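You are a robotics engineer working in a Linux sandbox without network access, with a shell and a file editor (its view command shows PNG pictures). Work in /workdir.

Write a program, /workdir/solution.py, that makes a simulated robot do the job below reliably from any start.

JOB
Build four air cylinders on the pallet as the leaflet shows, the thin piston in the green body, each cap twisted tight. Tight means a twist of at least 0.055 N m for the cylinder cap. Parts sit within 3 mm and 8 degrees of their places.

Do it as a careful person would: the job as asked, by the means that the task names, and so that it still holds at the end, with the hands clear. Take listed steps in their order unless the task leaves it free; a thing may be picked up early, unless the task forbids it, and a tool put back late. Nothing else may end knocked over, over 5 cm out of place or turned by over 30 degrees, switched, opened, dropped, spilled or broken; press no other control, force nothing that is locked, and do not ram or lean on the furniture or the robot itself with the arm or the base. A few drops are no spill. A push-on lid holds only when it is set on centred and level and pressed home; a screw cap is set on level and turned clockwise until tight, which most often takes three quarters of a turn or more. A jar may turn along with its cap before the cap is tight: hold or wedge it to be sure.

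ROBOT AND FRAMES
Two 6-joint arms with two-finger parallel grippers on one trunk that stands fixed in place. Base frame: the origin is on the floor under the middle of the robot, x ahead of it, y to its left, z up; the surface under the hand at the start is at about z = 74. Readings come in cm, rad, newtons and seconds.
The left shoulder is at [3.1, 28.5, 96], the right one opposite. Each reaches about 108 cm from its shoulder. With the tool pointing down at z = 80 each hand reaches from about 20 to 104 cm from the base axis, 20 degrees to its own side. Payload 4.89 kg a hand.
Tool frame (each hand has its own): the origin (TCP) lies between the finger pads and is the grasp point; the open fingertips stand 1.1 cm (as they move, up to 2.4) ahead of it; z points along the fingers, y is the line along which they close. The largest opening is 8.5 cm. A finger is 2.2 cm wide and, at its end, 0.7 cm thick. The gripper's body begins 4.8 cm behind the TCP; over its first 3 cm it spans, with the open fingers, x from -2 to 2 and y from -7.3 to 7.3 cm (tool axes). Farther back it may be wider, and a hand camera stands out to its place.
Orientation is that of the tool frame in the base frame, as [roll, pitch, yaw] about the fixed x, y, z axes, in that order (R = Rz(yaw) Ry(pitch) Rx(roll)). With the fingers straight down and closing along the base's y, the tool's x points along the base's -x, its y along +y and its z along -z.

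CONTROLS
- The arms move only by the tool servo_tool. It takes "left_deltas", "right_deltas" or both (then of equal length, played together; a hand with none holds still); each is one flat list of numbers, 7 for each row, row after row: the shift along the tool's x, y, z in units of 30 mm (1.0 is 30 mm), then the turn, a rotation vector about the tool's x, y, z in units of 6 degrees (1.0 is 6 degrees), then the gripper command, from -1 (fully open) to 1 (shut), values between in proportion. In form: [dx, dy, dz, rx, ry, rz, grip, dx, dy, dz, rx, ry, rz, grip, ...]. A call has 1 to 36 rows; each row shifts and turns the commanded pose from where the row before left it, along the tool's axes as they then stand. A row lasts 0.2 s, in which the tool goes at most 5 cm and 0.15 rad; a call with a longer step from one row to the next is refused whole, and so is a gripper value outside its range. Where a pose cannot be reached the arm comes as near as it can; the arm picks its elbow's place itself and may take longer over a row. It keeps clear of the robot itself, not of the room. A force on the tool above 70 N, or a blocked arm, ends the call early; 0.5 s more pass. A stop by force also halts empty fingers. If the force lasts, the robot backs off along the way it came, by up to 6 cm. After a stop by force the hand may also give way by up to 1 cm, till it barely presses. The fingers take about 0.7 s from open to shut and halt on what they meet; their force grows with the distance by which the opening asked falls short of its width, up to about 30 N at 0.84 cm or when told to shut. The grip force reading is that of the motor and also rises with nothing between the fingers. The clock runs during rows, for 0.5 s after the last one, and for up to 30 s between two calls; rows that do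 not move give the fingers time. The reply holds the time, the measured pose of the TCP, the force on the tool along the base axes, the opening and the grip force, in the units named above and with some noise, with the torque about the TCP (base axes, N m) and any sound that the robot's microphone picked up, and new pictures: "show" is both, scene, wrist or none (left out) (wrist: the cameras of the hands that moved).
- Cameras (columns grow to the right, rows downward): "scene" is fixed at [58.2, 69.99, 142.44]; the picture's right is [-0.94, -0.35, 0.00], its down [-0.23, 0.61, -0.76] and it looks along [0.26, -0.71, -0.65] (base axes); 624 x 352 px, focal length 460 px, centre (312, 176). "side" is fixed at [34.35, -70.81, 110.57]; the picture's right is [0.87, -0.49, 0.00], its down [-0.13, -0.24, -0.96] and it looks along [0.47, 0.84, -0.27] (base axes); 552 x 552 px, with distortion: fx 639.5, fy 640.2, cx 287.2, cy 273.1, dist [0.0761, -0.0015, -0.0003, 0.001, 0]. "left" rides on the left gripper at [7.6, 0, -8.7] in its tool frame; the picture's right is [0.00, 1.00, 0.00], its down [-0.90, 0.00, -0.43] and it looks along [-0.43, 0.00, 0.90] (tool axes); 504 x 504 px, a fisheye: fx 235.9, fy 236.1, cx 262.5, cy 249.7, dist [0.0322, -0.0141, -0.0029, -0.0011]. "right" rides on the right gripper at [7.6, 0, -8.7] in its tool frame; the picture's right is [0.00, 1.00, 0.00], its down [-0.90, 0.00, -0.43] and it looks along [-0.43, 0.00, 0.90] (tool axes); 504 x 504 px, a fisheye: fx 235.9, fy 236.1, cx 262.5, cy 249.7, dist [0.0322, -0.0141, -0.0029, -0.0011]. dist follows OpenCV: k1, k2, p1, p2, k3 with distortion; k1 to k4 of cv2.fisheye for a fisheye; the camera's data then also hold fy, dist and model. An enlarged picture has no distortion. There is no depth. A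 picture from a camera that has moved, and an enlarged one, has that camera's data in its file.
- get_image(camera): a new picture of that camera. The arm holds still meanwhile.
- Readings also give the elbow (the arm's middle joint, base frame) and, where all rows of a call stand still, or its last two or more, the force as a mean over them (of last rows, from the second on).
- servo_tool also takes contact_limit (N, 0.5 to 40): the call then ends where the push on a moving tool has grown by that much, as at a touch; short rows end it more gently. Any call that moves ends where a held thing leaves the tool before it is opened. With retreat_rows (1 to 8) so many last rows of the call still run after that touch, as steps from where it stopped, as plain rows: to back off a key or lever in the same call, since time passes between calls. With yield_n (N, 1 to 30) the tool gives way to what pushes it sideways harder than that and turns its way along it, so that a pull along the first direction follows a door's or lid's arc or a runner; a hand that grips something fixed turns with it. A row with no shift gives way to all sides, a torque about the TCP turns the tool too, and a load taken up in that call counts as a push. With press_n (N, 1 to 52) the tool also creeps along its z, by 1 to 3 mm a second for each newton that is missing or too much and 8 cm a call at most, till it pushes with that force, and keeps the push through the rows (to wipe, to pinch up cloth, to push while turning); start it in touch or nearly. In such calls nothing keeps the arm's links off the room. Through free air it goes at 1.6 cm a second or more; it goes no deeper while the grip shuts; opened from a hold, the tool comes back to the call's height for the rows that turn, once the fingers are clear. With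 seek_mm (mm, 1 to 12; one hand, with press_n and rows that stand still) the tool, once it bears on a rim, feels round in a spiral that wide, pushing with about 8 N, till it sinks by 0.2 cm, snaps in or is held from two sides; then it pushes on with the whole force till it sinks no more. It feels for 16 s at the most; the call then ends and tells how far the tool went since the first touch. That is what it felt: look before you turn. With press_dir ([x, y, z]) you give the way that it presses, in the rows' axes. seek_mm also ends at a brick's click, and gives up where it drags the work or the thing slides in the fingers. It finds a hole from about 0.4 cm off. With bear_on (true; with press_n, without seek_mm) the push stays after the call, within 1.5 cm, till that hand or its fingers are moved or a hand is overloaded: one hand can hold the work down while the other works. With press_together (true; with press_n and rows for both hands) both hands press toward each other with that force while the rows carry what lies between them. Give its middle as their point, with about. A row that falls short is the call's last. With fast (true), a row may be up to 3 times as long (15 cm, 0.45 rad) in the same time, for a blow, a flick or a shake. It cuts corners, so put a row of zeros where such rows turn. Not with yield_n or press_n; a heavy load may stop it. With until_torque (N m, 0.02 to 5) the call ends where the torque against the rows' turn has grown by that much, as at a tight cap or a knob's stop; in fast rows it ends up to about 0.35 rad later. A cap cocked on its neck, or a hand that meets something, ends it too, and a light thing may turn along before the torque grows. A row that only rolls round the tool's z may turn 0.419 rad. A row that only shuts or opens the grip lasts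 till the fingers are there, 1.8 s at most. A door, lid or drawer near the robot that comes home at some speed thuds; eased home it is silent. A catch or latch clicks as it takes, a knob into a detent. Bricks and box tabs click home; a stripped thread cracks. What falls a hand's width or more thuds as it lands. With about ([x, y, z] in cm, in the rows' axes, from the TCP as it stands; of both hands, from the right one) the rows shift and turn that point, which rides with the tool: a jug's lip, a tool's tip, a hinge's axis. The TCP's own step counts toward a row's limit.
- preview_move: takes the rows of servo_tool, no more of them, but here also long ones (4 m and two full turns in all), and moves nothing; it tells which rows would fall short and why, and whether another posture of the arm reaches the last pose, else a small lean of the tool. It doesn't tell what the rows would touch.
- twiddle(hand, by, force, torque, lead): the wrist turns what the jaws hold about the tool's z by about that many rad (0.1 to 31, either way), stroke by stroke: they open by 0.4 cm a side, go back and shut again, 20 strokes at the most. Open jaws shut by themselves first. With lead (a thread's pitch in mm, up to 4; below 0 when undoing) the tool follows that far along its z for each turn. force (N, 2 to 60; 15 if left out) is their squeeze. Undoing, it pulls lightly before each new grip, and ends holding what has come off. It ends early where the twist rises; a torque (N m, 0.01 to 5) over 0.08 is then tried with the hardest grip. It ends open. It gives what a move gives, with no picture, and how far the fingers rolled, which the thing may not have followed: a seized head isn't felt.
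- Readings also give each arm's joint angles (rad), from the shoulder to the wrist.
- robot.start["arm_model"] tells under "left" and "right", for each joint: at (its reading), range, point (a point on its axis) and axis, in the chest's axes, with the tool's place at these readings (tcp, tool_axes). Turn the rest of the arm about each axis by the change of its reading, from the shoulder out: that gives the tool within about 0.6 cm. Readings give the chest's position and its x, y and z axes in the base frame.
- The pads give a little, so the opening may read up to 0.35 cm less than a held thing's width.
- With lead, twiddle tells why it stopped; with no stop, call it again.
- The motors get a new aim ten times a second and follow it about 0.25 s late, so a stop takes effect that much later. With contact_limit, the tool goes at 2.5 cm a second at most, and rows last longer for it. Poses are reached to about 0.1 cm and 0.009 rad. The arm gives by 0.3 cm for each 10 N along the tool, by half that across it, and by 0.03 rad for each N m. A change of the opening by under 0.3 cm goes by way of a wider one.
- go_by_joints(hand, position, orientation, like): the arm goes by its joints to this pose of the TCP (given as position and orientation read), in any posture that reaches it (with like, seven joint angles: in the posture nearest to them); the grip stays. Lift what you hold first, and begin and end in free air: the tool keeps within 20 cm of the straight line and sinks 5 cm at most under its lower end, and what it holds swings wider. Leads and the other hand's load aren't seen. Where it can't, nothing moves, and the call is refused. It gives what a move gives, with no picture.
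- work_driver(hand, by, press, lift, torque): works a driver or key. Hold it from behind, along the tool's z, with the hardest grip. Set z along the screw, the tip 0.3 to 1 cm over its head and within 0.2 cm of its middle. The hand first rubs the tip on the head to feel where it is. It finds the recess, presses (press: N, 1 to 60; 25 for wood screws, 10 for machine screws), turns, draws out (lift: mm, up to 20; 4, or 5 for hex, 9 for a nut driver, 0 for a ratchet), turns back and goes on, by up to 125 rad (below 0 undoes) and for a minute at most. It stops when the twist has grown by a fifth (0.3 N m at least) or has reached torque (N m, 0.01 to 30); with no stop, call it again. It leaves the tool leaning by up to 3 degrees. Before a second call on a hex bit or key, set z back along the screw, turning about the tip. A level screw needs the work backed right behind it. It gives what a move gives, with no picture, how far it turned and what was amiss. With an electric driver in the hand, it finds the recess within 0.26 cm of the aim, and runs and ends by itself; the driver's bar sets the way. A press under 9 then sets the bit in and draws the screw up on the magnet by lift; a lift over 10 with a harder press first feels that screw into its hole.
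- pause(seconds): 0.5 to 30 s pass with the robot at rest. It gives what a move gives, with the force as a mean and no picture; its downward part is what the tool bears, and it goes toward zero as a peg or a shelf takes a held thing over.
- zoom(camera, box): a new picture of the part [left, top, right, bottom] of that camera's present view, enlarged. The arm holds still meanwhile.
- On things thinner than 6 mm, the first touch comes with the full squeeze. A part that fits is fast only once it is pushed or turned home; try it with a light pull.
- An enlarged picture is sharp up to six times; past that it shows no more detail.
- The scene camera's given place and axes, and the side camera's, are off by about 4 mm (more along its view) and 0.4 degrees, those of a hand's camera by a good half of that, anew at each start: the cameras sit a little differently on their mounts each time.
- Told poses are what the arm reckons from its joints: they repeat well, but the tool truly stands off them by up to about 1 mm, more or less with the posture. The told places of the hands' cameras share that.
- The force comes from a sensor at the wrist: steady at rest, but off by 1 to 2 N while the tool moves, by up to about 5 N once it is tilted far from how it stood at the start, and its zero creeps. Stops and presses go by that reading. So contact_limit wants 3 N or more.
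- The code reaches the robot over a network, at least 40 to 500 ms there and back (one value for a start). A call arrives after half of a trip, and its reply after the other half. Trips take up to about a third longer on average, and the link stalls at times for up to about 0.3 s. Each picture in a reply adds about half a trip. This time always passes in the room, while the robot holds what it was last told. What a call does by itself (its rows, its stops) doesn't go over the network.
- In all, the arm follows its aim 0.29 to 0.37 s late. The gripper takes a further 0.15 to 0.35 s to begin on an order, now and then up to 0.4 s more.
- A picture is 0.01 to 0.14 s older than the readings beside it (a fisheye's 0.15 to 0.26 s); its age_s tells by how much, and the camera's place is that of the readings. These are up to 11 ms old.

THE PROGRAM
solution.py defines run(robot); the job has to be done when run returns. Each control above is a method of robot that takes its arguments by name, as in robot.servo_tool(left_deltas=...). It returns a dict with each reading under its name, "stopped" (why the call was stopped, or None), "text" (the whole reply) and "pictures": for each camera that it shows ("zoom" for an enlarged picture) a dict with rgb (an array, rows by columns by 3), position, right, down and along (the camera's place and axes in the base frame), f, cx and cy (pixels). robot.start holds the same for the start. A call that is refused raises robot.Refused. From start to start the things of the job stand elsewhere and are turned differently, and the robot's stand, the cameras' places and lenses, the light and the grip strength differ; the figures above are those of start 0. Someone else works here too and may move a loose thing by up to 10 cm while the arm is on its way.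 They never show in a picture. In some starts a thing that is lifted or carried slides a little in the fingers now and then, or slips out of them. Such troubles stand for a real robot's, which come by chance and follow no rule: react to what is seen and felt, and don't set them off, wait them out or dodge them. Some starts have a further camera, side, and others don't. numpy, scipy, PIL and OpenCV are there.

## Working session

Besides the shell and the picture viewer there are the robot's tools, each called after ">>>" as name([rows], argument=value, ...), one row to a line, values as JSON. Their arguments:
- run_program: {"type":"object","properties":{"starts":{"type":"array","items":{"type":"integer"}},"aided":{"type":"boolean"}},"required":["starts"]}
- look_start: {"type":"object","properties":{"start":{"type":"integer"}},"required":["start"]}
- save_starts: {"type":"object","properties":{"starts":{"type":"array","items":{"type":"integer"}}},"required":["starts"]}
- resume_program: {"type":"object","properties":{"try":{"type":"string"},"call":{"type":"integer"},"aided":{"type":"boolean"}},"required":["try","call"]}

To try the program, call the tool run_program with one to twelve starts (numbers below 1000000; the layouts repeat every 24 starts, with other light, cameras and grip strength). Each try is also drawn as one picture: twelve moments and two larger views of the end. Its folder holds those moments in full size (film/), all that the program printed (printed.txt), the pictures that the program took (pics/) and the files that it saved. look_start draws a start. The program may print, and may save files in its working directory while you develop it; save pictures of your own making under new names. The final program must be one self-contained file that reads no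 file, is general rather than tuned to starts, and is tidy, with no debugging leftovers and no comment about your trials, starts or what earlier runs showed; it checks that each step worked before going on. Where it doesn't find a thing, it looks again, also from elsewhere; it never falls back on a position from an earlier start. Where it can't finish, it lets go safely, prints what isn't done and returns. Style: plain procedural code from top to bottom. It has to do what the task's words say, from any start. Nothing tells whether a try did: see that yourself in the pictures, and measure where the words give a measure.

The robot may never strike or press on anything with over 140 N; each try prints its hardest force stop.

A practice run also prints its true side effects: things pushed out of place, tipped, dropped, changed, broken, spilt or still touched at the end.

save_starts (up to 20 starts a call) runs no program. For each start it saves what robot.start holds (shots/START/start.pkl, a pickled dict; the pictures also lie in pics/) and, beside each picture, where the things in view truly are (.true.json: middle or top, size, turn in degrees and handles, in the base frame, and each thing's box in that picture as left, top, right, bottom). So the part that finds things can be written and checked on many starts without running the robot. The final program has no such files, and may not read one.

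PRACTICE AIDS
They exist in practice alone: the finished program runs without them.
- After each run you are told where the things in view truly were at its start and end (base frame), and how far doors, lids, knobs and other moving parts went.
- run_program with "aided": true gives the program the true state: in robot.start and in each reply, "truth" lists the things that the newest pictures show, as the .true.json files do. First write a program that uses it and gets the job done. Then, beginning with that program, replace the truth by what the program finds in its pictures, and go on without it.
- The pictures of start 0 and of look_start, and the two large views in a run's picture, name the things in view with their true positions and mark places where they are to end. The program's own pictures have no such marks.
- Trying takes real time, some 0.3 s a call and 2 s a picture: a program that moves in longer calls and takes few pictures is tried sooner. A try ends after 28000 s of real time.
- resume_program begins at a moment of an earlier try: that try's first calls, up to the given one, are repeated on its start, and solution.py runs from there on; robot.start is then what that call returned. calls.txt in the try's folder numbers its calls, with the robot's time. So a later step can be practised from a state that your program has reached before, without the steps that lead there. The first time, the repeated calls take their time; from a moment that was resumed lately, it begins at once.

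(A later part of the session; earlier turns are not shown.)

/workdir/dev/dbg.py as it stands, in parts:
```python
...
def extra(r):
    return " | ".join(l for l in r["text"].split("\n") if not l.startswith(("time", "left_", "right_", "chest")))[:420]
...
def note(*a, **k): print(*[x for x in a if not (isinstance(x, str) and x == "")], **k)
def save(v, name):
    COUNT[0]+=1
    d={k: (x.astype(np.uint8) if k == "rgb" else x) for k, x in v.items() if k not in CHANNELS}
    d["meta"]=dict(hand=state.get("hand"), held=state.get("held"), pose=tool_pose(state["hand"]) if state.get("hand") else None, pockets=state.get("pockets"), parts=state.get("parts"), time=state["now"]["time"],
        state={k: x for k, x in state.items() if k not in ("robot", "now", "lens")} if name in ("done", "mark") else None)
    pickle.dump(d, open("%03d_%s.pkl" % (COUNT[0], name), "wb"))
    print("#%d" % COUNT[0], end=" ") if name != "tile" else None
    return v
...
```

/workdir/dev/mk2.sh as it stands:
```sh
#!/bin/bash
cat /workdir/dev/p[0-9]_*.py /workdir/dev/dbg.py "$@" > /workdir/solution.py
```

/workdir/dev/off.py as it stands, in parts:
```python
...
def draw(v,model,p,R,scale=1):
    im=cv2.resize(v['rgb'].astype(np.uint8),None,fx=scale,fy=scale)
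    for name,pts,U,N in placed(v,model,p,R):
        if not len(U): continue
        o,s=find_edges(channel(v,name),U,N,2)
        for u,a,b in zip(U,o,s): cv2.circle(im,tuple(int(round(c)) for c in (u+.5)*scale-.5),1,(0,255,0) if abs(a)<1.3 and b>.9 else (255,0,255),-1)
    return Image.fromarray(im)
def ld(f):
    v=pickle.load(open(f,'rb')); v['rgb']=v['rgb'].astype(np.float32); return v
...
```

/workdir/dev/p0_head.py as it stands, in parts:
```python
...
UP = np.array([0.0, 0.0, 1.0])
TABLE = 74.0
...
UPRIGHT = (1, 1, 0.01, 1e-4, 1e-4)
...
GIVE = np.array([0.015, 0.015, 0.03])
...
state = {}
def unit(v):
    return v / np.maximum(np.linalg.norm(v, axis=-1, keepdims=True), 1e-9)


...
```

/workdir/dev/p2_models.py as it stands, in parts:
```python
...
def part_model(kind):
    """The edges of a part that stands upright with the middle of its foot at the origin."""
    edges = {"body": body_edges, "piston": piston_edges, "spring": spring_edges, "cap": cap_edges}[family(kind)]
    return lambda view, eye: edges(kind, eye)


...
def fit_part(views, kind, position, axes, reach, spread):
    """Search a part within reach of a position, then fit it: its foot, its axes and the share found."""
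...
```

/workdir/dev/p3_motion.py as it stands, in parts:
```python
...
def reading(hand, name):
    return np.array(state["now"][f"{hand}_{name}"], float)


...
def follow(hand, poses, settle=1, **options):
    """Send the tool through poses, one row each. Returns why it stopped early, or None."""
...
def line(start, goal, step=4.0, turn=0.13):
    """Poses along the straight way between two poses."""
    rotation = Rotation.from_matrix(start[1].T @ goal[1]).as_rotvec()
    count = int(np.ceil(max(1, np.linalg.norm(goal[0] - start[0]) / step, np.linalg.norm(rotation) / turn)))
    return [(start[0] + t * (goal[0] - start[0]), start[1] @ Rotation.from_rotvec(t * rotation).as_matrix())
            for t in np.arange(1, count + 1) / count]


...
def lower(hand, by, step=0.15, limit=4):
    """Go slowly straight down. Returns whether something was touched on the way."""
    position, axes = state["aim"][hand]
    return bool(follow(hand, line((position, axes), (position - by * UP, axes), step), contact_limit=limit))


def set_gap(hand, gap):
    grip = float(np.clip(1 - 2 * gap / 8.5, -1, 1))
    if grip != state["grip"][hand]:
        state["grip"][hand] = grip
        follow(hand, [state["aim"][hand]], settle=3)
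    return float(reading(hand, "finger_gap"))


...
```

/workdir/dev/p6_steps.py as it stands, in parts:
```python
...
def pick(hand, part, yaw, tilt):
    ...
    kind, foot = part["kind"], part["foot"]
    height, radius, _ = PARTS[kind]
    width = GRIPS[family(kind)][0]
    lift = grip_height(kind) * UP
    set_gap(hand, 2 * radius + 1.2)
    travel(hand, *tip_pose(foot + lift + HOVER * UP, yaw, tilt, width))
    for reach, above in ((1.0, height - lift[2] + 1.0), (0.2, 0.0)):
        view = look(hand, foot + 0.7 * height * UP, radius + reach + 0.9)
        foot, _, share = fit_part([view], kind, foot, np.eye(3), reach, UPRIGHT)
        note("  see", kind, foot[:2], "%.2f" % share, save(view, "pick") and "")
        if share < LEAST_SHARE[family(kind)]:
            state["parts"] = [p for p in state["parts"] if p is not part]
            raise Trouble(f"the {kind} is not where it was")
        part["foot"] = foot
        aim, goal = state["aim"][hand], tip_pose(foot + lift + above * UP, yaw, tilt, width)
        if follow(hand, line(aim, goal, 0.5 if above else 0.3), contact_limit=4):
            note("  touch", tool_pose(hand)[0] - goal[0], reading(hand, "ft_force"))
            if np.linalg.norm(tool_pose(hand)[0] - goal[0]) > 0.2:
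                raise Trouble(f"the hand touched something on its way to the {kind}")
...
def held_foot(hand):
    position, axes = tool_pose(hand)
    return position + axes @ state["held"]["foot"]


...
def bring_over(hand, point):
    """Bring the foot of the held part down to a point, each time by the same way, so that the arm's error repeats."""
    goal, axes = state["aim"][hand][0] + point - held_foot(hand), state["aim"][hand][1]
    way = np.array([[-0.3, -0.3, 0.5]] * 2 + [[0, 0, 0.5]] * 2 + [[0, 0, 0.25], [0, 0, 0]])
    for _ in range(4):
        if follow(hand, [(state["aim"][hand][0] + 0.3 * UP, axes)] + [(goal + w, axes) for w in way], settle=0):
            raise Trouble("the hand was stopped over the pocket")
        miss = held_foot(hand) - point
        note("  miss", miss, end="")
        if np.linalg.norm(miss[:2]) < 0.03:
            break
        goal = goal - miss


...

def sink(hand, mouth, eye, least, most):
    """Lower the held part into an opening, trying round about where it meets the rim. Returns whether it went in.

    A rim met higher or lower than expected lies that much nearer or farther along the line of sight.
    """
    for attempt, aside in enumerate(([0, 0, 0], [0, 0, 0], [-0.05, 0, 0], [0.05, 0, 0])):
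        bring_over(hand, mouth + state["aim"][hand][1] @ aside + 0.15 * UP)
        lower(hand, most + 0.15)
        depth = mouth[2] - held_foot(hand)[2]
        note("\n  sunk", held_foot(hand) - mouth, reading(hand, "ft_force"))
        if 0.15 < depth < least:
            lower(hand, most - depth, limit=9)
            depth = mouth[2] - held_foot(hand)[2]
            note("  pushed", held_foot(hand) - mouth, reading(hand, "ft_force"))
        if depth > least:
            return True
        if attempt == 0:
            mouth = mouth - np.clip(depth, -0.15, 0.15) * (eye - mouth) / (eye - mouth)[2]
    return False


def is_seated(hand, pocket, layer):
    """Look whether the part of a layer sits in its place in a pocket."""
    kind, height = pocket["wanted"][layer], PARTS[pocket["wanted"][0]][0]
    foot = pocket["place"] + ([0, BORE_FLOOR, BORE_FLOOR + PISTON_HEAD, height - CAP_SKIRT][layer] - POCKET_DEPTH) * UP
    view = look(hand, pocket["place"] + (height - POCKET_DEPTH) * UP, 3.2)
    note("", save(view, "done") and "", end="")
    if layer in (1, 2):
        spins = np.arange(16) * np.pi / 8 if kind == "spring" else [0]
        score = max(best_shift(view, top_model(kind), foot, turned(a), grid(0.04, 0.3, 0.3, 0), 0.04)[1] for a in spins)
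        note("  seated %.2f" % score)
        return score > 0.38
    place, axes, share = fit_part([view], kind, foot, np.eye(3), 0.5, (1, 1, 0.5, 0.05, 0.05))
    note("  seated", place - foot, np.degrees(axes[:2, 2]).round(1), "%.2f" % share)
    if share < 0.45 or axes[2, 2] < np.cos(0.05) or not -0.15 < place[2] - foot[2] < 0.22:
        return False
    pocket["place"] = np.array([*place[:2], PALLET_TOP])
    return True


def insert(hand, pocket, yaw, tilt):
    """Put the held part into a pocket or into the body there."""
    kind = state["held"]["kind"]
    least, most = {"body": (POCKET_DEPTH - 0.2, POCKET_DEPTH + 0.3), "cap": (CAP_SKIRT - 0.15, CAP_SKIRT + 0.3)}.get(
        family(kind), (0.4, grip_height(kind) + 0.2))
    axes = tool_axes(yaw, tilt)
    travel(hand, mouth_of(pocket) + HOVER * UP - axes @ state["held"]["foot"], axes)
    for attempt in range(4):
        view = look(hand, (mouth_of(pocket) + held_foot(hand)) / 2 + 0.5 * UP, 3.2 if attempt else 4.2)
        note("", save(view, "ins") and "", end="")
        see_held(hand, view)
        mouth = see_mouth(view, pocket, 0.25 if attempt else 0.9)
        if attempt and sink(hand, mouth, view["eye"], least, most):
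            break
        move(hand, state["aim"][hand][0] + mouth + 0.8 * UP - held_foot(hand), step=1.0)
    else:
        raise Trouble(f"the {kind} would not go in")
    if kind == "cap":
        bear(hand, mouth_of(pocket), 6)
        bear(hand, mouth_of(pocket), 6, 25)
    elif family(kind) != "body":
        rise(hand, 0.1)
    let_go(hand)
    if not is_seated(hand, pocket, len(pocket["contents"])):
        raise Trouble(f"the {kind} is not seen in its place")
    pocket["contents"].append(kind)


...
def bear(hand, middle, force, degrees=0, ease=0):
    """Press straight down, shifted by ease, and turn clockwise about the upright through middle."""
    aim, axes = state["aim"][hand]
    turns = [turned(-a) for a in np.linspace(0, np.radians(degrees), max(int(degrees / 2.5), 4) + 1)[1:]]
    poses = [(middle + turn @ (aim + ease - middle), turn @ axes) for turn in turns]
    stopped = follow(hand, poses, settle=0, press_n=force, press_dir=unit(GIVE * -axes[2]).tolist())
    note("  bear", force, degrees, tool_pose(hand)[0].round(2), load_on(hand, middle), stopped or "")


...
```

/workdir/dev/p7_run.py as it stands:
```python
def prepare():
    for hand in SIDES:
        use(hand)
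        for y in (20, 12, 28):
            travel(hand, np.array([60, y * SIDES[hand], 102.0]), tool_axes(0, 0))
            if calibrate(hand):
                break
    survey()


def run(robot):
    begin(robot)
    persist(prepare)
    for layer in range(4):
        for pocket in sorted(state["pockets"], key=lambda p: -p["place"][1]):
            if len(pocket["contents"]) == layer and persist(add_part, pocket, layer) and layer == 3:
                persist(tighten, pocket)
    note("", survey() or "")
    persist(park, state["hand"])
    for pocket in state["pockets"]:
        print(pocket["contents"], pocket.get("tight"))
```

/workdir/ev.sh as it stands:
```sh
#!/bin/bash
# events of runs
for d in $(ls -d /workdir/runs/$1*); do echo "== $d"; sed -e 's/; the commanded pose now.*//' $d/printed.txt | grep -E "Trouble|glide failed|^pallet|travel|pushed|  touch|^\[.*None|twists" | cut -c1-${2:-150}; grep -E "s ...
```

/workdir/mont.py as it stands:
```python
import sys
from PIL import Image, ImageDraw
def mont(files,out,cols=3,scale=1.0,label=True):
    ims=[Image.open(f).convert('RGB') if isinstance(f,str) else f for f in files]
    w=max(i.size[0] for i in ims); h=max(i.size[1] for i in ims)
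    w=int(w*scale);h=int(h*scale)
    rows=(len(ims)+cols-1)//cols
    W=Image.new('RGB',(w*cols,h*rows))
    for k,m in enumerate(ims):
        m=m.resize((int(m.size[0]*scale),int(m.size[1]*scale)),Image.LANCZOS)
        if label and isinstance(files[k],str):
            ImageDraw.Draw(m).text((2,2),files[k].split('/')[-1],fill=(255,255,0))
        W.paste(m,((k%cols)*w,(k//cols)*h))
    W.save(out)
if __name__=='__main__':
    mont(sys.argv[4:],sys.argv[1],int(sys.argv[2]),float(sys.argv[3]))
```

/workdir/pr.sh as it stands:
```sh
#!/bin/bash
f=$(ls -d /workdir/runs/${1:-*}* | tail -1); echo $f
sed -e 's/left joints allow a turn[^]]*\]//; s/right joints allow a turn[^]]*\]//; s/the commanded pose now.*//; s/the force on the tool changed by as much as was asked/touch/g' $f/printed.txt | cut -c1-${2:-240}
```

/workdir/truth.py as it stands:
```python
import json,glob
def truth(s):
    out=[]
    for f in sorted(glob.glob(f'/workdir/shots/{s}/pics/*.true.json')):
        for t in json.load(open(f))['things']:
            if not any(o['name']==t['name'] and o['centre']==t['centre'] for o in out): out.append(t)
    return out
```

View /workdir/runs/023_start48/film.png

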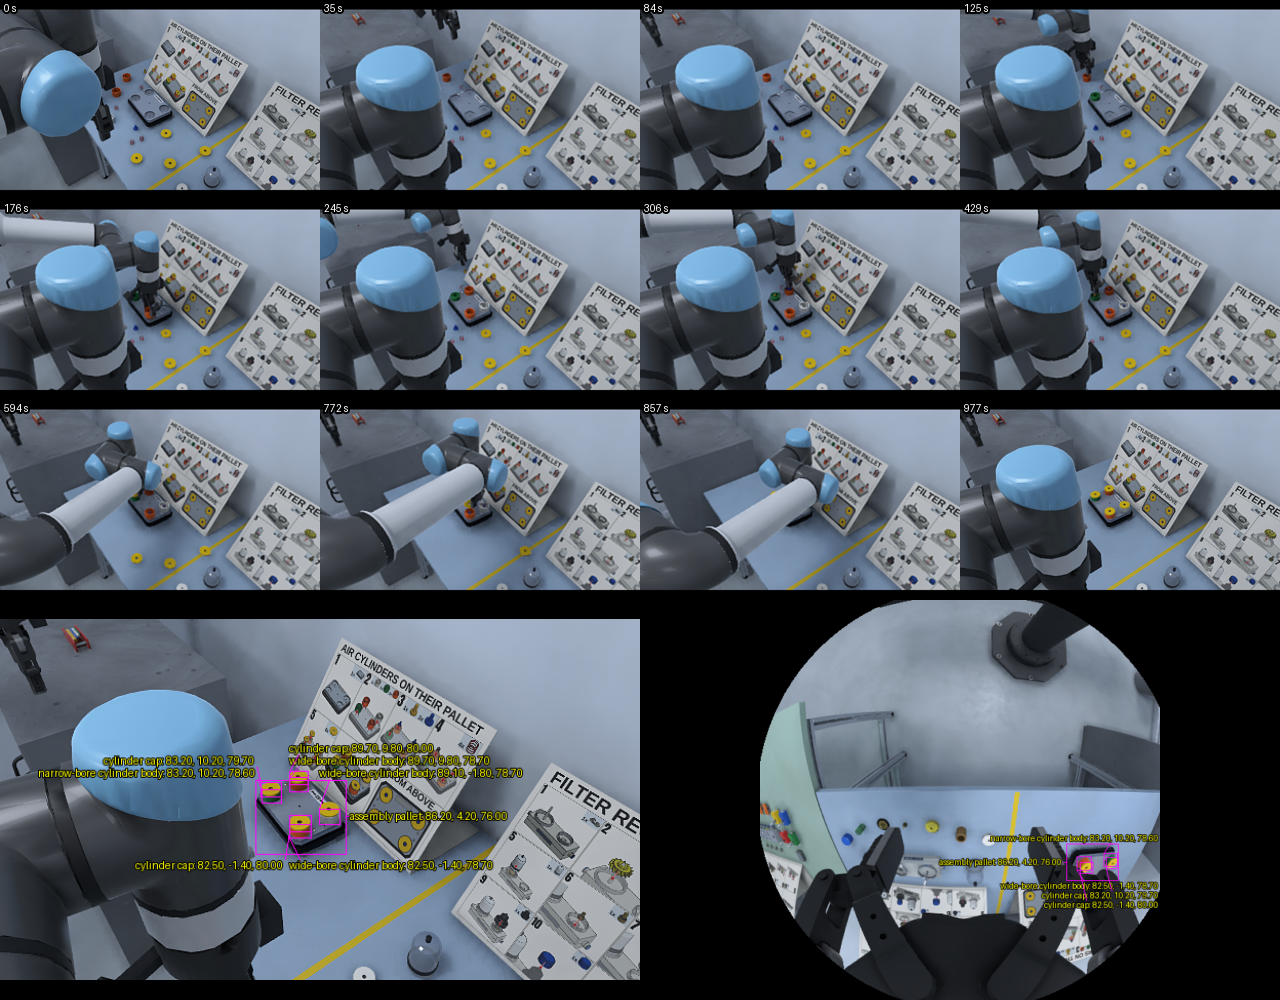

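```bash
cd /workdir; ./pr.sh 023_start48 200 | grep -A16 "ADD cap" | head -17; ./pr.sh 023_start49 200 | grep -A14 "ADD cap" | head -15;  ./pr.sh 023_start49 200 | grep -B5 -A8 "sunk.* 0.012\]"; ./pr.sh 023_start51 200 | grep -B3 "Trouble"
```

```text
ADD cap [83.8 -9.9] -> [83.1 10.3] room 1.5 right tilt 10.0 yaws 45 25 via None t 561.2
#69   see cap [83.75  -9.933] 0.82
#70   see cap [83.768 -9.961] 0.81
  gap 3.96 36.7 err [ 0.039 -0.002  0.051]
#71   held [ 0.015  0.01  -0.015] [-0.  -0.4] 0.77 gap 3.96  mouth [ 0.017 -0.051 -0.005] 0.91
#72   held [ 0.009  0.002 -0.008] [-0.2 -0.3] 0.68 gap 3.96  mouth [ 0.005 -0.015 -0.001] 0.73
  miss [ 0.026 -0.093 -0.042]  miss [-0.005 -0.036  0.017]  miss [-0.005  0.054 -0.013]  miss [-0.015  0.014 -0.023]
  sunk [-0.035 -0.016 -0.093] [-1.3  0.5 -0.6]
  miss [ 0.05  -0.002  0.211]  miss [-0.015  0.005 -0.09 ]
  sunk [-0.048 -0.02  -0.01 ] [-0.2  0.1 -0.1]
  miss [0.052 0.011 0.202]  miss [-0.012 -0.023  0.202]
  sunk [ 0.018 -0.014  0.351] [-1.7 -0.2  0.5]
  miss [0.043 0.002 0.2  ]  miss [-0.014  0.037  0.18 ]  miss [-0.007 -0.003 -0.371]
  sunk [-0.027 -0.012 -0.269] [-0.3  0.   1.5]
  bear 6 0 [82.94 10.16 82.03] [-0.8   -0.8    6.7    0.001]
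  bear 6 25 [82.95 10.23 82.  ] [-0.9   -0.8    5.6    0.011]
#73   seated [ 0.056  0.044 -0.012] [ 0.1 -0.1] 0.74
ADD cap [73.7 25.5] -> [82.7 16.4] room 1.5 left tilt 0.0 yaws 0 10 via None t 523.2
#69   see cap [73.636 25.556] 0.78
#70   see cap [73.629 25.572] 0.78
  gap 3.98 29.4 err [ 0.061 -0.022 -0.033]
#71   held [ 0.013 -0.     0.004] [-0.2  0. ] 0.77 gap 3.98  mouth [0.023 0.01  0.002] 0.89
#72   held [ 0.005  0.003 -0.   ] [-0.3  0.1] 0.74 gap 3.98  mouth [-0.046  0.007  0.   ] 0.50
  miss [ 0.059 -0.007  0.086]  miss [-0.041  0.063 -0.024]  miss [ 0.019 -0.047 -0.034]  miss [-0.001  0.053  0.006]
  sunk [-0.001  0.023 -0.084] [ 0.1  0.3 -0.4]
  miss [-0.031  0.015  0.03 ]  miss [ 0.09  -0.051  0.22 ]  miss [-0.094 -0.056 -0.07 ]  miss [0.093 0.051 0.23 ]
  sunk [0.119 0.045 0.4  ] [0.2 0.4 1.1]
  miss [-0.036  0.002  0.24 ]  miss [-0.011 -0.034 -0.05 ]  miss [-0.074 -0.043  0.18 ]  miss [ 0.047  0.036 -0.07 ]
  sunk [ 0.109  0.065 -0.23 ] [ 0.7 -0.1  0.8]
  bear 6 0 [82.88 16.54 81.97] [-0.1    0.3    5.8    0.011]
  bear 6 25 [82.91 16.46 81.93] [1.5   0.8   5.5   0.032]
#73   seated [0.203 0.013 0.037] [0.2 0.1] 0.81
#25   see silver body [81.545 24.569] 0.78
  gap 3.98 29.3 err [0.019 0.007 0.042]
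#26   held [-0.011 -0.012 -0.042] [0.4 0.2] 0.68 gap 3.98  mouth [ 0.013  0.032 -0.002] 1.00
#27   held [ 0.02  -0.    -0.024] [0.3 0.2] 0.56 gap 3.98  mouth [ 0.004 -0.018  0.001] 1.00
  miss [-0.109  0.036 -0.028]  miss [ 0.041 -0.014  0.012]  miss [ 0.011  0.076 -0.018]  miss [-0.039 -0.094  0.032]
  sunk [-0.026 -0.038  0.012] [-1.1  0.  -0.2]
  miss [ 0.014  0.056 -0.   ]  miss [-0.006 -0.044 -0.01 ]  miss [-0.026  0.056 -0.   ]  miss [-0.006 -0.064 -0.   ]
  sunk [ 0.024 -0.072  0.01 ] [ 0.1 -0.6  0.3]
  miss [-0.034  0.069 -0.032]  miss [ 0.016 -0.061 -0.042]  miss [-0.024  0.059  0.058]  miss [ 0.016 -0.051 -0.022]
  sunk [ 0.06  -0.051  0.   ] [0.3 0.  0.6]
  miss [-0.035  0.017 -0.008]  miss [-0.005 -0.023 -0.048]
  sunk [ 0.006  0.036 -0.65 ] [ 0.  -0.2  3. ]
#28   seated [-0.027  0.018 -0.01 ] [0. 0.] 0.70
ADD thin piston [63.6 14.1] -> [82.7 16.5] room 1.5 left tilt 0.0 yaws 0 0 via None t 234.7
ADD cap [76.5 -8.4] -> [81.1 12.3] room 1.5 left tilt 0.0 yaws 5 10 via None t 542.7
#69   see cap [76.619 -8.404] 0.78
#70   see cap [76.632 -8.382] 0.47
Trouble: the cap is not where it was.
--
  gap 3.99 29.0 err [ 0.029 -0.072 -0.041]
#82   held [-0.045 -0.015  0.05 ] [-0.4 -0. ] 0.74 gap 3.99  mouth [0.101 0.031 0.003] 0.88
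#83   held [-0.004 -0.002  0.003] [-0.4  0.1] 0.66 gap 3.99  mouth [-0.221  0.059 -0.   ] 0.34
Trouble: the pocket is not where it was.
--
  gap 3.99 28.0 err [ 0.054  0.048 -0.021]
#95   held [-0.002 -0.007  0.04 ] [-0.5 -0.1] 0.75 gap 3.99  mouth [0.126 0.068 0.002] 0.88
#96   held [-0.003 -0.003  0.004] [-0.4  0. ] 0.68 gap 3.99  mouth [-0.192 -0.09   0.   ] 0.36
Trouble: the pocket is not where it was.
--
  gap 3.99 27.7 err [-0.023  0.033 -0.031]
#108   held [-0.052 -0.019  0.038] [-0.3 -0.3] 0.75 gap 3.99  mouth [0.072 0.062 0.002] 0.88
#109   held [-0.004  0.004  0.011] [-0.3 -0.2] 0.66 gap 3.99  mouth [-0.229 -0.007  0.   ] 0.33
Trouble: the pocket is not where it was.
```

```bash
cd /workdir/dev; cat > t17.py <<'E'
from off import *
ims=[]
for D,n in (('023_start49',104),('023_start49',115),('023_start51',70)):
    v=ld(glob.glob(f'/workdir/runs/{D}/{n:03d}_*.pkl')[0]); m=v['meta']; p,R=m['pose']; part=min(m['parts'],key=lambda q:np.linalg.norm(q['foot'][:2]-p[:2]))
    ft,A,s=fit_part([v],'cap',part['foot'],np.eye(3),.6,UPRIGHT); print(ft,s); ims.append(draw(v,part_model('cap'),ft,A))
for D,n in (('023_start51',82),('023_start51',83),('023_start49',72)):
    v=ld(glob.glob(f'/workdir/runs/{D}/{n:03d}_*.pkl')[0]); m=v['meta']; pk=[p for p in m['pockets'] if 'green' in p['wanted'][0]][0]
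    ims.append(draw(v,part_model('green body'),pk['place']-.62*UP,np.eye(3)))
W=Image.new('RGB',(504*3,504*2))
for i,im in enumerate(ims): W.paste(im,(504*(i%3),504*(i//3)))
W.save('/tmp/m.png')
E
python3 t17.py
```

```text
[ 73.508 -17.717  74.   ] 0.5138888888888888
[ 73.513 -17.698  74.   ] 0.5416666666666666
[76.632 -8.382 74.002] 0.4722222222222222
```

View /tmp/m.png

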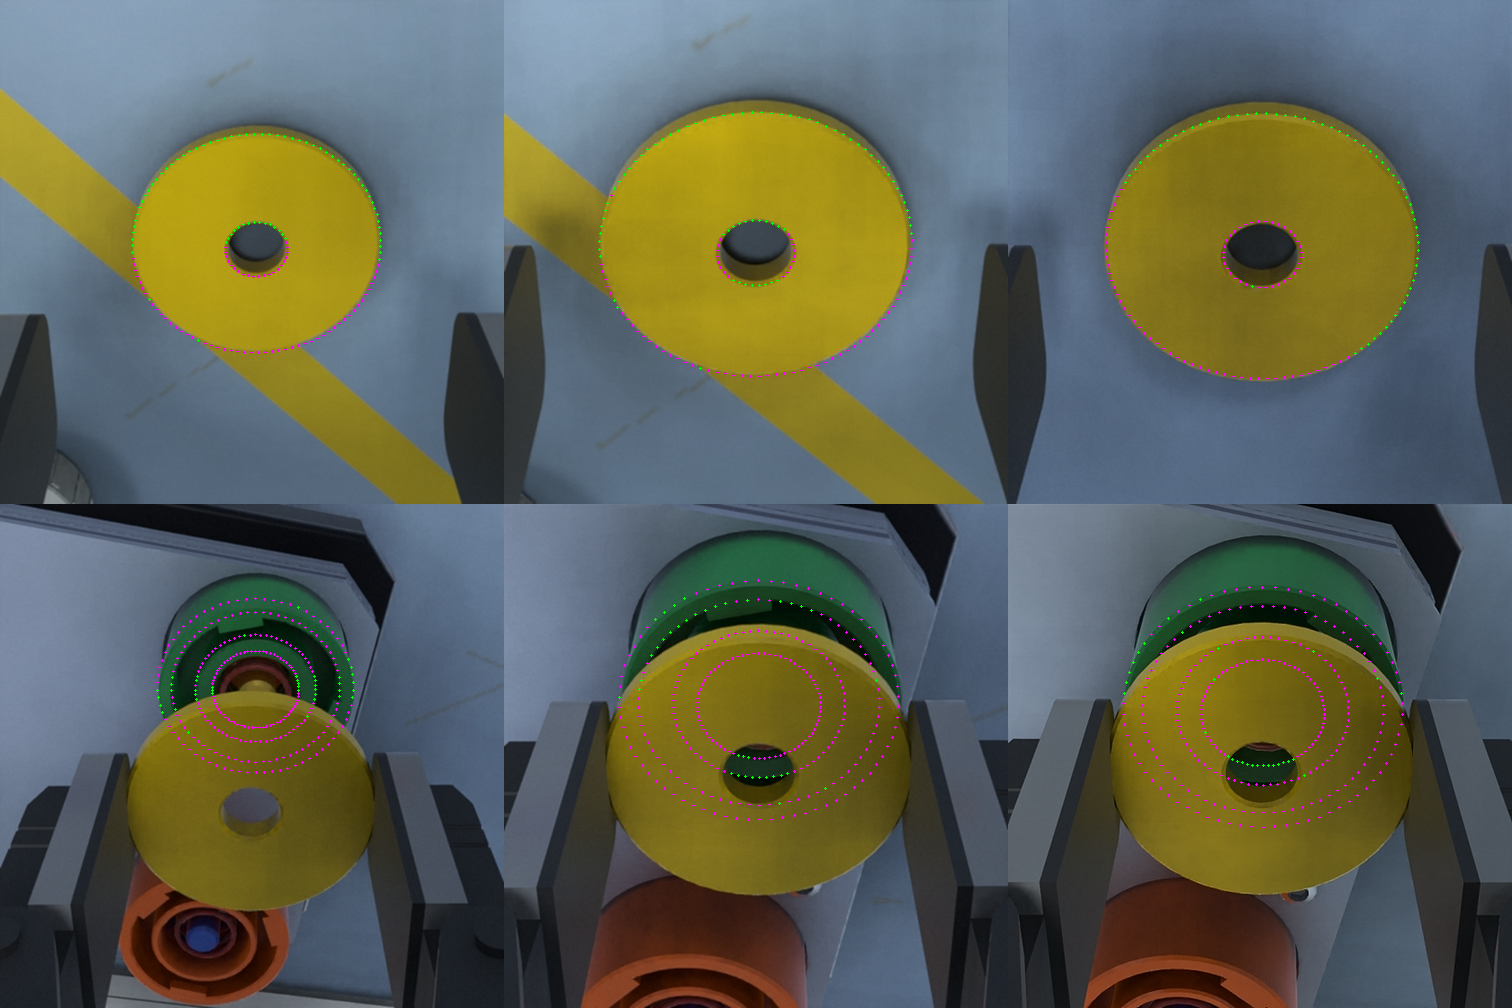

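```bash
cd /workdir/dev; cat > ed.py <<'E'
def sub(f,a,b,n=1):
    s=open(f).read(); assert a in s,(f,a); open(f,'w').write(s.replace(a,b,n))
def between(f,start,end,new):
    s=open(f).read(); i=s.index(start); j=s.index(end,i) if end else len(s); open(f,'w').write(s[:i]+new+s[j:])
E
python3 - <<'E'
from ed import *
sub('p6_steps.py','''        foot, _, share = fit_part([view], kind, foot, np.eye(3), reach, UPRIGHT)
        note("  see", kind, foot[:2], "%.2f" % share, save(view, "pick") and "")
''','''        foot, _, share = fit_part([view], kind, foot, np.eye(3), reach, (1, 1, 0.1, 1e-4, 1e-4))
        note("  see", kind, foot, "%.2f" % share, save(view, "pick") and "")
        foot[2] = TABLE
''')
sub('p6_steps.py','''    for _ in range(4):
        if follow(hand, [(state''','''    for gain in (1.0, 0.6, 0.6):
        if follow(hand, [(state''')
sub('p6_steps.py','goal = goal - miss','goal = goal - gain * miss')
between('p6_steps.py','def sink(','def is_seated','''def sink(hand, mouth, least, most):
    """Lower the held part into an opening, feeling for it where the part meets the rim. Returns whether it went in."""
    bring_over(hand, mouth + 0.15 * UP)
    lower(hand, most + 0.15)
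    note("\\n  sunk", held_foot(hand) - mouth, reading(hand, "ft_force"))
    if mouth[2] - held_foot(hand)[2] < least:
        stopped = follow(hand, [state["aim"][hand]], settle=3, press_n=7, seek_mm=3, press_dir=downward(hand))
        note("  sought", held_foot(hand) - mouth, reading(hand, "ft_force"), stopped, extra(state["now"]))
    return mouth[2] - held_foot(hand)[2] > least


''')
sub('p6_steps.py','sink(hand, mouth, view["eye"], least, most)','sink(hand, mouth, least, most)')
sub('p6_steps.py','mouth + 0.8 * UP - held_foot(hand), step=1.0)','mouth + (2.2 if kind == "cap" else 0.8) * UP - held_foot(hand), step=1.0)')
sub('p6_steps.py','press_dir=unit(GIVE * -axes[2]).tolist()','press_dir=downward(hand)')
sub('p3_motion.py','def set_gap','''def downward(hand):
    """The way in the tool's axes along which a press pushes straight down, allowing for how the arm gives."""
    return unit(GIVE * -state["aim"][hand][1][2]).tolist()


def set_gap''')
sub('p6_steps.py','''    goal, axes = state["aim"][hand][0] + point - held_foot(hand), state["aim"][hand][1]
''','''    goal, axes = state["aim"][hand][0] + point - held_foot(hand), state["aim"][hand][1]
''')
sub('p6_steps.py','''[(state["aim"][hand][0] + 0.3 * UP, axes)] + [(goal + w, axes) for w in way]''','''line(state["aim"][hand], (goal + 0.5 * UP, axes), 0.8) + [(goal + w, axes) for w in way]''')
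E
cat > e16.py <<'E'
_bo=bring_over; K=[0]
def bring_over(hand,point):
    K[0]+=1; a=K[0]*2.4; d=(0.12,0.2)[K[0]%2]; o=d*np.array([np.cos(a),np.sin(a),0]); print('  OFFSET',o,end='')
    _bo(hand,point+o)
E
echo 'import atexit; atexit.register(lambda: None)' >/dev/null; sed -i 's/^    for pocket in state\["pockets"\]:\n        print/XX/' p7_run.py
python3 - <<'E'
from ed import *
sub('p7_run.py','''        print(pocket["contents"], pocket.get("tight"))
''','''        print(pocket["contents"], pocket.get("tight"))
    note("\\n" + "\\n" * 1900 + "END", [p.get("tight") for p in state["pockets"]])
''')
E
./mk2.sh e16.py
```

```text
(no output)
```

>>> run_program(starts=[50,52])

```text
start 50: the program ran to its end; ended at 1044 s after 516 calls; force stops 0; side effects: none; picture: runs/024_start50/film.png
truly, at the start (base frame, cm): assembly pallet middle [80.6, 13.6, 76.0], turned 3.0 degrees; wide-bore cylinder body middle [69.5, 33.7, 75.2], turned 104.0 degrees; wide piston middle [83.9, 32.2, 75.0], turned 144.0 degrees; coil spring middle [64.4, 4.6, 74.7], turned -112.0 degrees; narrow-bore cylinder body middle [78.3, 32.1, 75.1], turned -61.0 degrees; thin piston middle [71.0, 22.1, 75.0], turned -83.0 degrees; coil spring middle [70.0, 12.6, 74.7], turned -34.0 degrees; wide-bore cylinder body middle [65.3, 22.0, 75.2], turned -36.0 degrees; wide piston middle [78.3, 41.2, 75.0], turned 141.0 degrees; coil spring middle [69.8, 1.5, 74.7], turned -129.0 degrees; wide-bore cylinder body middle [63.3, 35.5, 75.2], turned -82.0 degrees; wide piston middle [67.4, 8.3, 75.0], turned 108.0 degrees; coil spring middle [62.3, 14.9, 74.7], turned 66.0 degrees; cylinder cap middle [67.9, -4.4, 74.4], turned -3.0 degrees; cylinder cap middle [85.1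, -7.2, 74.4], turned 101.0 degrees; cylinder cap middle [75.6, -4.1, 74.4], turned -94.0 degrees
truly, at the end (base frame, cm): assembly pallet middle [80.4, 13.4, 76.0], turned 2.0 degrees; wide-bore cylinder body middle [77.3, 7.5, 78.7], turned 56.0 degrees; wide piston middle [83.8, 8.0, 78.8], turned 100.0 degrees; coil spring middle [83.9, 8.1, 78.9], turned -157.0 degrees; narrow-bore cylinder body middle [77.0, 19.1, 78.6], turned -110.0 degrees; thin piston middle [77.0, 19.0, 78.8], turned -123.0 degrees; coil spring middle [77.0, 19.0, 78.9], turned -82.0 degrees; wide-bore cylinder body middle [83.8, 7.9, 78.7], turned -83.0 degrees; wide piston middle [83.3, 19.2, 78.8], turned 98.0 degrees; coil spring middle [77.5, 7.5, 78.9], turned -171.0 degrees; wide-bore cylinder body middle [83.4, 19.3, 78.7], turned -128.0 degrees; wide piston middle [77.4, 7.5, 78.8], turned 115.0 degrees; coil spring middle [83.3, 19.2, 78.9], turned 17.0 degrees; cylinder cap middle [77.0, 19.1, 79.7], turned -78.0 degrees; cylinder cap middle [83.8, 7.9, 80.0], turned 29.0 degrees; cylinder cap middle [83.4, 19.3, 80.0], turned -175.0 degrees
  0.003 -0.026] [0.2 0. ] 0.74
overview (38, 14, -10, -32) 0
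pallet [105.311   1.701  78.04 ] 0.3129251700680272 [np.float32(0.10646435), np.float32(0.25908905)]
  travel left [ 84.3   2.  106. ] ways [-0.9 -1.  -1.  -1.1]
overview (-42, -21, 2, 26, 46) 0
pallet [105.314   1.683  78.04 ] 0.40816326530612246 [np.float32(0.13610922), np.float32(0.22097695)]

['orange body', 'wide piston', 'spring', 'cap'] True
['silver body', 'wide piston', 'spring', 'cap'] True
['green body', 'thin piston', 'spring', 'cap'] True
['orange body', 'wide piston', 'spring', 'cap'] True



































































































































































































































































































































































































































































































































































































































































































































































































































































































































































































































































































































































































































































































































































































































































































































































































































































































































































































































































































































































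









END [True, True, True, True]

start 52: the program ran to its end; ended at 1360 s after 576 calls; force stops 0; side effects: none; picture: runs/024_start52/film.png
truly, at the start (base frame, cm): assembly pallet middle [88.4, 10.4, 76.0], turned -172.0 degrees; wide-bore cylinder body middle [74.3, 21.2, 75.2], turned 97.0 degrees; wide piston middle [76.0, 29.9, 75.0], turned 168.0 degrees; coil spring middle [85.5, -20.7, 74.7], turned 40.0 degrees; narrow-bore cylinder body middle [81.0, 32.4, 75.1], turned 88.0 degrees; thin piston middle [67.8, 3.5, 75.0], turned 21.0 degrees; coil spring middle [88.4, -4.8, 74.7], turned -102.0 degrees; wide-bore cylinder body middle [70.7, 27.9, 75.2], turned -86.0 degrees; wide piston middle [67.2, 20.8, 75.0], turned 107.0 degrees; coil spring middle [94.6, -16.5, 74.7], turned -75.0 degrees; wide-bore cylinder body middle [89.0, 29.1, 75.2], turned -9.0 degrees; wide piston middle [72.3, 5.6, 75.0], turned -89.0 degrees; coil spring middle [78.8, -13.4, 74.7], turned 68.0 degrees; cylinder cap middle [69.5, -25.1, 74.4], turned -177.0 degrees; cylinder cap middle [91.7, -26.7, 74.4], turned -57.0 degrees; cylinder cap middle [81.6, -7.9, 74.4], turned 118.0 degrees
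truly, at the end (base frame, cm): assembly pallet middle [88.3, 10.9, 76.0], turned -173.0 degrees; wide-bore cylinder body middle [85.6, 4.8, 78.7], turned 53.0 degrees; wide piston middle [90.7, 16.9, 78.8], turned 139.0 degrees; coil spring middle [85.8, 4.8, 78.9], turned -11.0 degrees; narrow-bore cylinder body middle [92.2, 5.6, 78.6], turned -12.0 degrees; thin piston middle [92.1, 5.7, 78.8], turned -12.0 degrees; coil spring middle [90.7, 16.9, 78.9], turned -118.0 degrees; wide-bore cylinder body middle [84.4, 16.2, 78.7], turned 169.0 degrees; wide piston middle [84.5, 16.3, 78.8], turned -2.0 degrees; coil spring middle [92.1, 5.7, 78.9], turned -96.0 degrees; wide-bore cylinder body middle [90.8, 17.0, 78.7], turned -44.0 degrees; wide piston middle [85.7, 4.8, 78.8], turned -114.0 degrees; coil spring middle [84.4, 16.3, 78.9], turned -40.0 degrees; cylinder cap middle [92.2, 5.6, 79.7], turned 131.0 degrees; cylinder cap middle [85.6, 4.8, 80.0], turned -47.0 degrees; cylinder cap middle [84.4, 16.2, 80.0], turned -12.0 degrees
82.65] [-2.5    3.2   45.9    0.121]
  bear 46 8.75 [85.54  4.97 82.65] [-3.9    2.3   46.1    0.117]
  twists [-0.035 -0.024 -0.006  0.148  0.105  0.118  0.109  0.105]
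#149   seated [-0.068  0.116  0.057] [ 0.2 -0.1] 0.76
overview (38, 14, -10, -32) 0
pallet [88.131 10.834 78.04 ] 0.6054421768707483 [np.float32(0.022210112), np.float32(0.26875404)]
parts

['orange body', 'wide piston', 'spring', 'cap'] True
['silver body', 'wide piston', 'spring', 'cap'] True
['green body', 'thin piston', 'spring', 'cap'] True
['orange body', 'wide piston', 'spring', 'cap'] True













































































































































































































































































































































































































































































































































































































































































































































































































































































































































































































































































































































































































































































































































































































































































































































































































































































































































































































































































































































































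END [True, True, True, True]
```

```bash
cd /workdir; for s in 50 52; do sed -e 's/left joints allow a turn[^]]*\]//; s/right joints allow a turn[^]]*\]//; s/the commanded pose now[^|]*//' runs/024_start$s/printed.txt | grep -E "sunk|sought|Trouble|^(#[0-9]+ )?ADD|seated \[" | sed -E 's/^(#[0-9]+ )?ADD ([a-z ]*).*(left|right) tilt ([0-9.]*).*/\n\2 \3 \4/' | cut -c1-190 | tr '\n' '~' | sed 's/~~/\n/g; s/~/ /g; s/  */ /g' | cut -c1-400; done
```

```text
 orange body left 0.0 sunk [-0.109 0.105 0.027] [0.6 0.4 1. ] sought [-0.233 0.206 -0.703] [0.5 0. 1.8] stopped in row 4 (left hand): it sank and bears again, or is held from two sides; the commanded pose is now the measured one | the left tool we #13 seated [-0.287 0.244 -0.008] [0.2 0.1] 0.75
green body left 0.0 sunk [ 0.013 -0.164 0.015] [0.7 0.1 0.7] sought [-0.167 -0.078 -0.705] [1.1 0.6 1.3] stopped in row 4 (left hand): it sank and bears again, or is held from two sides; the commanded pose is now the measured one | the left tool we #18 seated [-0.219 -0.076 0.016] [ 0.1 -0. ] 0.78
silver body left 0.0 sunk [0.129 0.212 0.011] [0.4 1.2 0.3] sought [-0.011 0.022 -0.639] [0.7 1. 1.1] stopped in row 4 (left hand): it sank and bears again, or is held from two sides; the commanded pose is now the measured one | the left tool we #23 seated [-0.047 0.032 0.028] [0.2 0. ] 0.73
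orange body left 0.0 Trouble: the left hand did not arrive (stopped in row 11 (left hand): the held thing left the tool; the commanded pose is now the measured one).
orange body left 0.0 sunk [-0.152 -0.032 0.001] [0.5 0.6 0.7] sought [ 0.021 -0.052 -0.589] [-0.1 0.5 1.2] stopped in row 4 (left hand): it sank and bears again, or is held from two sides; the commanded pose is now the measured one | the left tool #39 seated [-0.087 -0.041 0.001] [ 0.1 -0. ] 0.70
wide piston left 0.0 Trouble: the left hand did not arrive (stopped in row 12 (left hand): the held thing left the tool; the commanded pose is now the measured one).
wide piston left 0.0 sunk [ 0.19 -0.083 0.021] [0.2 0.1 1.5] sought [-0.218 -0.16 -1.539] [0.9 1. 1.8] stopped in row 4 (left hand): it sank and bears again, or is held from two sides; the commanded pose is now the measured one | the left tool we
thin piston left 0.0 sunk [ 0.01 0.097 -0.072] [0.8 0.5 1.5] sought [ 0.09 0.117 -1.612] [0.8 0.4 1. ] stopped in row 4 (left hand): it sank and bears again, or is held from two sides; the commanded pose is now the measured one | the left tool we
wide piston left 0.0 sunk [-0.096 -0.207 -0.02 ] [0.2 0.1 0.9] sought [ 0.19 -0.295 -1.548] [1.1 1.5 2. ] stopped in row 4 (left hand): it sank and bears again, or is held from two sides; the commanded pose is now the measured one | the left tool we
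wide piston left 0.0 sunk [ 0.156 -0.012 -0.037] [0.1 1. 1.2] sought [-0.467 -0.015 -1.465] [0.6 0.9 2.3] stopped in row 4 (left hand): it sank and bears again, or is held from two sides; the commanded pose is now the measured one | the left tool we
spring left 0.0 sunk [-0.176 0.082 -0.09 ] [0.7 0.5 1.4] sought [-0.056 -0.048 -0.98 ] [0.7 0.5 0.8] stopped in row 4 (left hand): it sank and bears again, or is held from two sides; the commanded pose is now the measured one | the left tool we
spring left 0.0 sunk [ 0.081 -0.114 -0.035] [0.4 0.4 1. ] sought [ 0.028 -0.164 -0.884] [0.2 1.3 1.3] stopped in row 4 (left hand): it sank and bears again, or is held from two sides; the commanded pose is now the measured one | the left tool we
spring left 0.0 sunk [ 0.083 0.172 -0.068] [1.1 0.4 1.7] sought [ 0.146 0.092 -0.829] [0.8 0.5 2.1] stopped in row 4 (left hand): it sank and bears again, or is held from two sides; the commanded pose is now the measured one | the left tool we
spring left 0.0 sunk [-0.082 -0.056 -0.198] [0.7 0.6 0.2] sought [ 0.045 0.236 -0.998] [-3.6 0.8 8.3] None | the left tool went since the first touch: [0.13, 0.29, 0.01]
cap left 0.0 sunk [ 0.223 -0.05 0.017] [0.4 0.8 1.2] sought [-0.03 0.039 -0.373] [ 1.2 -0.6 7.8] None | the left tool went since the first touch: [-0.28, 0.12, -0.38] #95 seated [-0.024 0.107 0.037] [ 0.3 -0.1] 0.76 #96 seated [-0.021 -0.064 0.07 ] [0.2 0.2] 0.75 #97 seated [0.013 0.051 0.069] [ 0.2 -0.2] 0.74
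cap left 0.0 sunk [-0.05 0.101 -0.003] [0.9 1. 1.3] sought [ 0.049 -0.083 -0.373] [-0.2 5.2 6.7] None | the left tool went since the first touch: [0.12, -0.19, -0.34] #102 seated [ 0. -0.062 0.042] [ 0.4 -0. ] 0.80 #103 seated [ 0.015 -0.016 0.041] [0.3 0.2] 0.78 #104 seated [-0.04 0.121 0.041] [ 0.3 -0.1] 0.77
cap left 7.5 sunk [ 0.012 -0.18 0.04 ] [0.6 0.4 1.4] sought [ 0.118 -0.03 -0.359] [2.8 3.9 6.7] None | the left tool went since the first touch: [0.1, 0.16, -0.37] #109 seated [ 0.06 -0.014 0.066] [ 0.3 -0.1] 0.80 #110 seated [-0.009 -0.028 0.019] [0.3 0.1] 0.75 #111 seated [0.006 0.101 0.069] [ 0.2 -0.2] 0.74
cap right 0.0 sunk [ 0.111 0.142 -0.075] [-0.3 -0.4 1.2] sought [ 0.085 -0.185 -0.424] [1.9 4. 5.7] None | the right tool went since the first touch: [-0.05, -0.33, -0.33] #116 seated [ 0.029 -0.227 -0.016] [0.2 0.1] 0.76 #117 seated [-0.017 0.022 -0.006] [0.2 0.2] 0.75 #118 seated [ 0.049 0.003 -0.026] [0.2 0. ] 0.74 
 orange body left 0.0 sunk [-0.129 0.121 0.018] [-0.1 -0.1 0.5] sought [-0.496 0.237 -0.712] [0.6 0.6 1.7] stopped in row 4 (left hand): it sank and bears again, or is held from two sides; the commanded pose is now the measured one | the left tool we #13 seated [-0.531 0.259 0.031] [ 0. -0.1] 0.72
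silver body left 0.0 sunk [ 0.011 -0.147 0.02 ] [-0.1 -0.4 1.6] sought [-0.007 0.063 -0.64 ] [-0.5 0.2 1.9] stopped in row 4 (left hand): it sank and bears again, or is held from two sides; the commanded pose is now the measured one | the left tool #18 seated [-0.054 0.052 -0.004] [ 0. -0.2] 0.76
green body left 10.0 sunk [0.11 0.151 0.039] [-0.3 1.1 0.9] sought [ 0.041 -0.02 -0.65 ] [-0.6 1.1 2.6] stopped in row 4 (left hand): it sank and bears again, or is held from two sides; the commanded pose is now the measured one | the left tool #23 seated [-0.001 -0.008 -0.004] [-0.1 -0. ] 0.81
orange body left 0.0 sunk [-0.108 -0.001 -0.019] [-0.1 0.3 0.9] sought [-0.022 -0.047 -0.72 ] [0.5 0.4 1.1] stopped in row 4 (left hand): it sank and bears again, or is held from two sides; the commanded pose is now the measured one | the left tool we #28 seated [-0.059 -0.052 -0.004] [0. 0.] 0.75
wide piston left 0.0 sunk [ 0.201 -0.133 -0.018] [0.3 0.5 1. ] sought [-0.165 -0.177 -1.508] [0.6 0.7 1.7] stopped in row 4 (left hand): it sank and bears again, or is held from two sides; the commanded pose is now the measured one | the left tool we
wide piston left 0.0 sunk [-0.035 0.169 -0.024] [0.2 0.6 2. ] sought [-0.048 0.049 -1.494] [-0.8 0.3 1.5] stopped in row 4 (left hand): it sank and bears again, or is held from two sides; the commanded pose is now the measured one | the left tool
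thin piston left 10.0 sunk [-0.078 -0.174 -0.006] [0.1 1.4 0.8] sought [-0.05 -0.085 -1.448] [0. 0.6 2. ] stopped in row 4 (left hand): it sank and bears again, or is held from two sides; the commanded pose is now the measured one | the left tool we
wide piston left 0.0 sunk [ 0.173 0.056 -0.011] [0.3 0.2 1.9] sought [-0.286 -0.064 -1.461] [0.5 0. 2.4] stopped in row 4 (left hand): it sank and bears again, or is held from two sides; the commanded pose is now the measured one | the left tool we
spring left 10.0 sunk [-0.179 0.058 -0.887] [-0.9 1.3 1.1]
spring left 5.0 sunk [ 0.048 -0.087 -0.085] [-0.5 0.7 2.4] sought [-0.118 -0.119 -0.865] [-0.3 0.8 1.7] stopped in row 4 (left hand): it sank and bears again, or is held from two sides; the commanded pose is now the measured one | the left tool
spring right 20.0 Trouble: the spring is not where it was.
spring right 20.0 sunk [0.022 0.174 0.067] [1.3 0.9 1.4] sought [ 0.24 0.13 -0.641] [2.8 1.2 0.6] stopped in row 4 (right hand): it sank and bears again, or is held from two sides; the commanded pose is now the measured one | the right tool 
spring right 7.5 sunk [-0.08 -0.051 -0.917] [0.8 1.2 1.7]
cap left 0.0 sunk [ 0.232 -0.016 0.053] [-0.2 0.3 1.8] sought [ 0.152 0.144 -0.347] [-1.2 0.5 8.4] None | the left tool went since the first touch: [-0.07, 0.17, -0.36] #83 seated [0.181 0.135 0.06 ] [ 0.1 -0. ] 0.76 #84 seated [-0.049 -0.012 0.063] [0.2 0.2] 0.75 #85 seated [0.058 0.11 0.07 ] [ 0.1 -0.2] 0.74
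cap left 2.5 #88 held [0.011 0. 0.022] [ 0.1 -0.6] 0.49 gap 3.96Trouble: the cap does not sit right in the fingers.
cap left 0.0 sunk [-0.049 0.081 -0.011] [-0.4 0.8 2.1] sought [-0.192 0.167 -0.381] [ 0.9 -4.2 8.9] None | the left tool went since the first touch: [-0.14, 0.09, -0.35] #112 seated [-0.173 0.219 0.064] [ 0.2 -0. ] 0.76 #113 seated [ 0.003 -0.027 0.053] [0.3 0.2] 0.76 Trouble: the cap did not come tight. #123 seated [0.09 0.087 0.029] [0.3 0.1] 0.75 #124 seated [0.004 0.042 0.034] [ 0.3 -0.1] 0.74
cap left 10.0 Trouble: the left hand did not arrive (stopped in row 14 (left hand): the held thing left the tool; the commanded pose is now the measured one).
cap left 10.0 sunk [ 0.009 -0.244 0.052] [-0.5 1.2 1.7] sought [-0.027 -0.005 -0.357] [2.9 2.4 7.6] None | the left tool went since the first touch: [-0.05, 0.25, -0.39] #140 seated [-0.058 -0.003 0.032] [ 0.2 -0. ] 0.84 #141 seated [-0.022 -0.032 0.039] [0.1 0.1] 0.84 #142 seated [0.077 0.139 0.072] [ 0.1 -0.2] 0.81
cap right 7.5 sunk [ 0.105 0.018 -0.082] [ 0.8 0.9 -0.6] sought [ 0.28 0.084 -0.412] [-2.3 4.8 5.3] None | the right tool went since the first touch: [0.17, 0.01, -0.09] #147 seated [ 0.265 0.006 -0.004] [0.1 0.1] 0.76 #148 seated [ 0.029 -0.046 0.031] [0.2 0.2] 0.79 #149 seated [-0.068 0.116 0.057] [ 0.2 -0.1] 0.76 
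```

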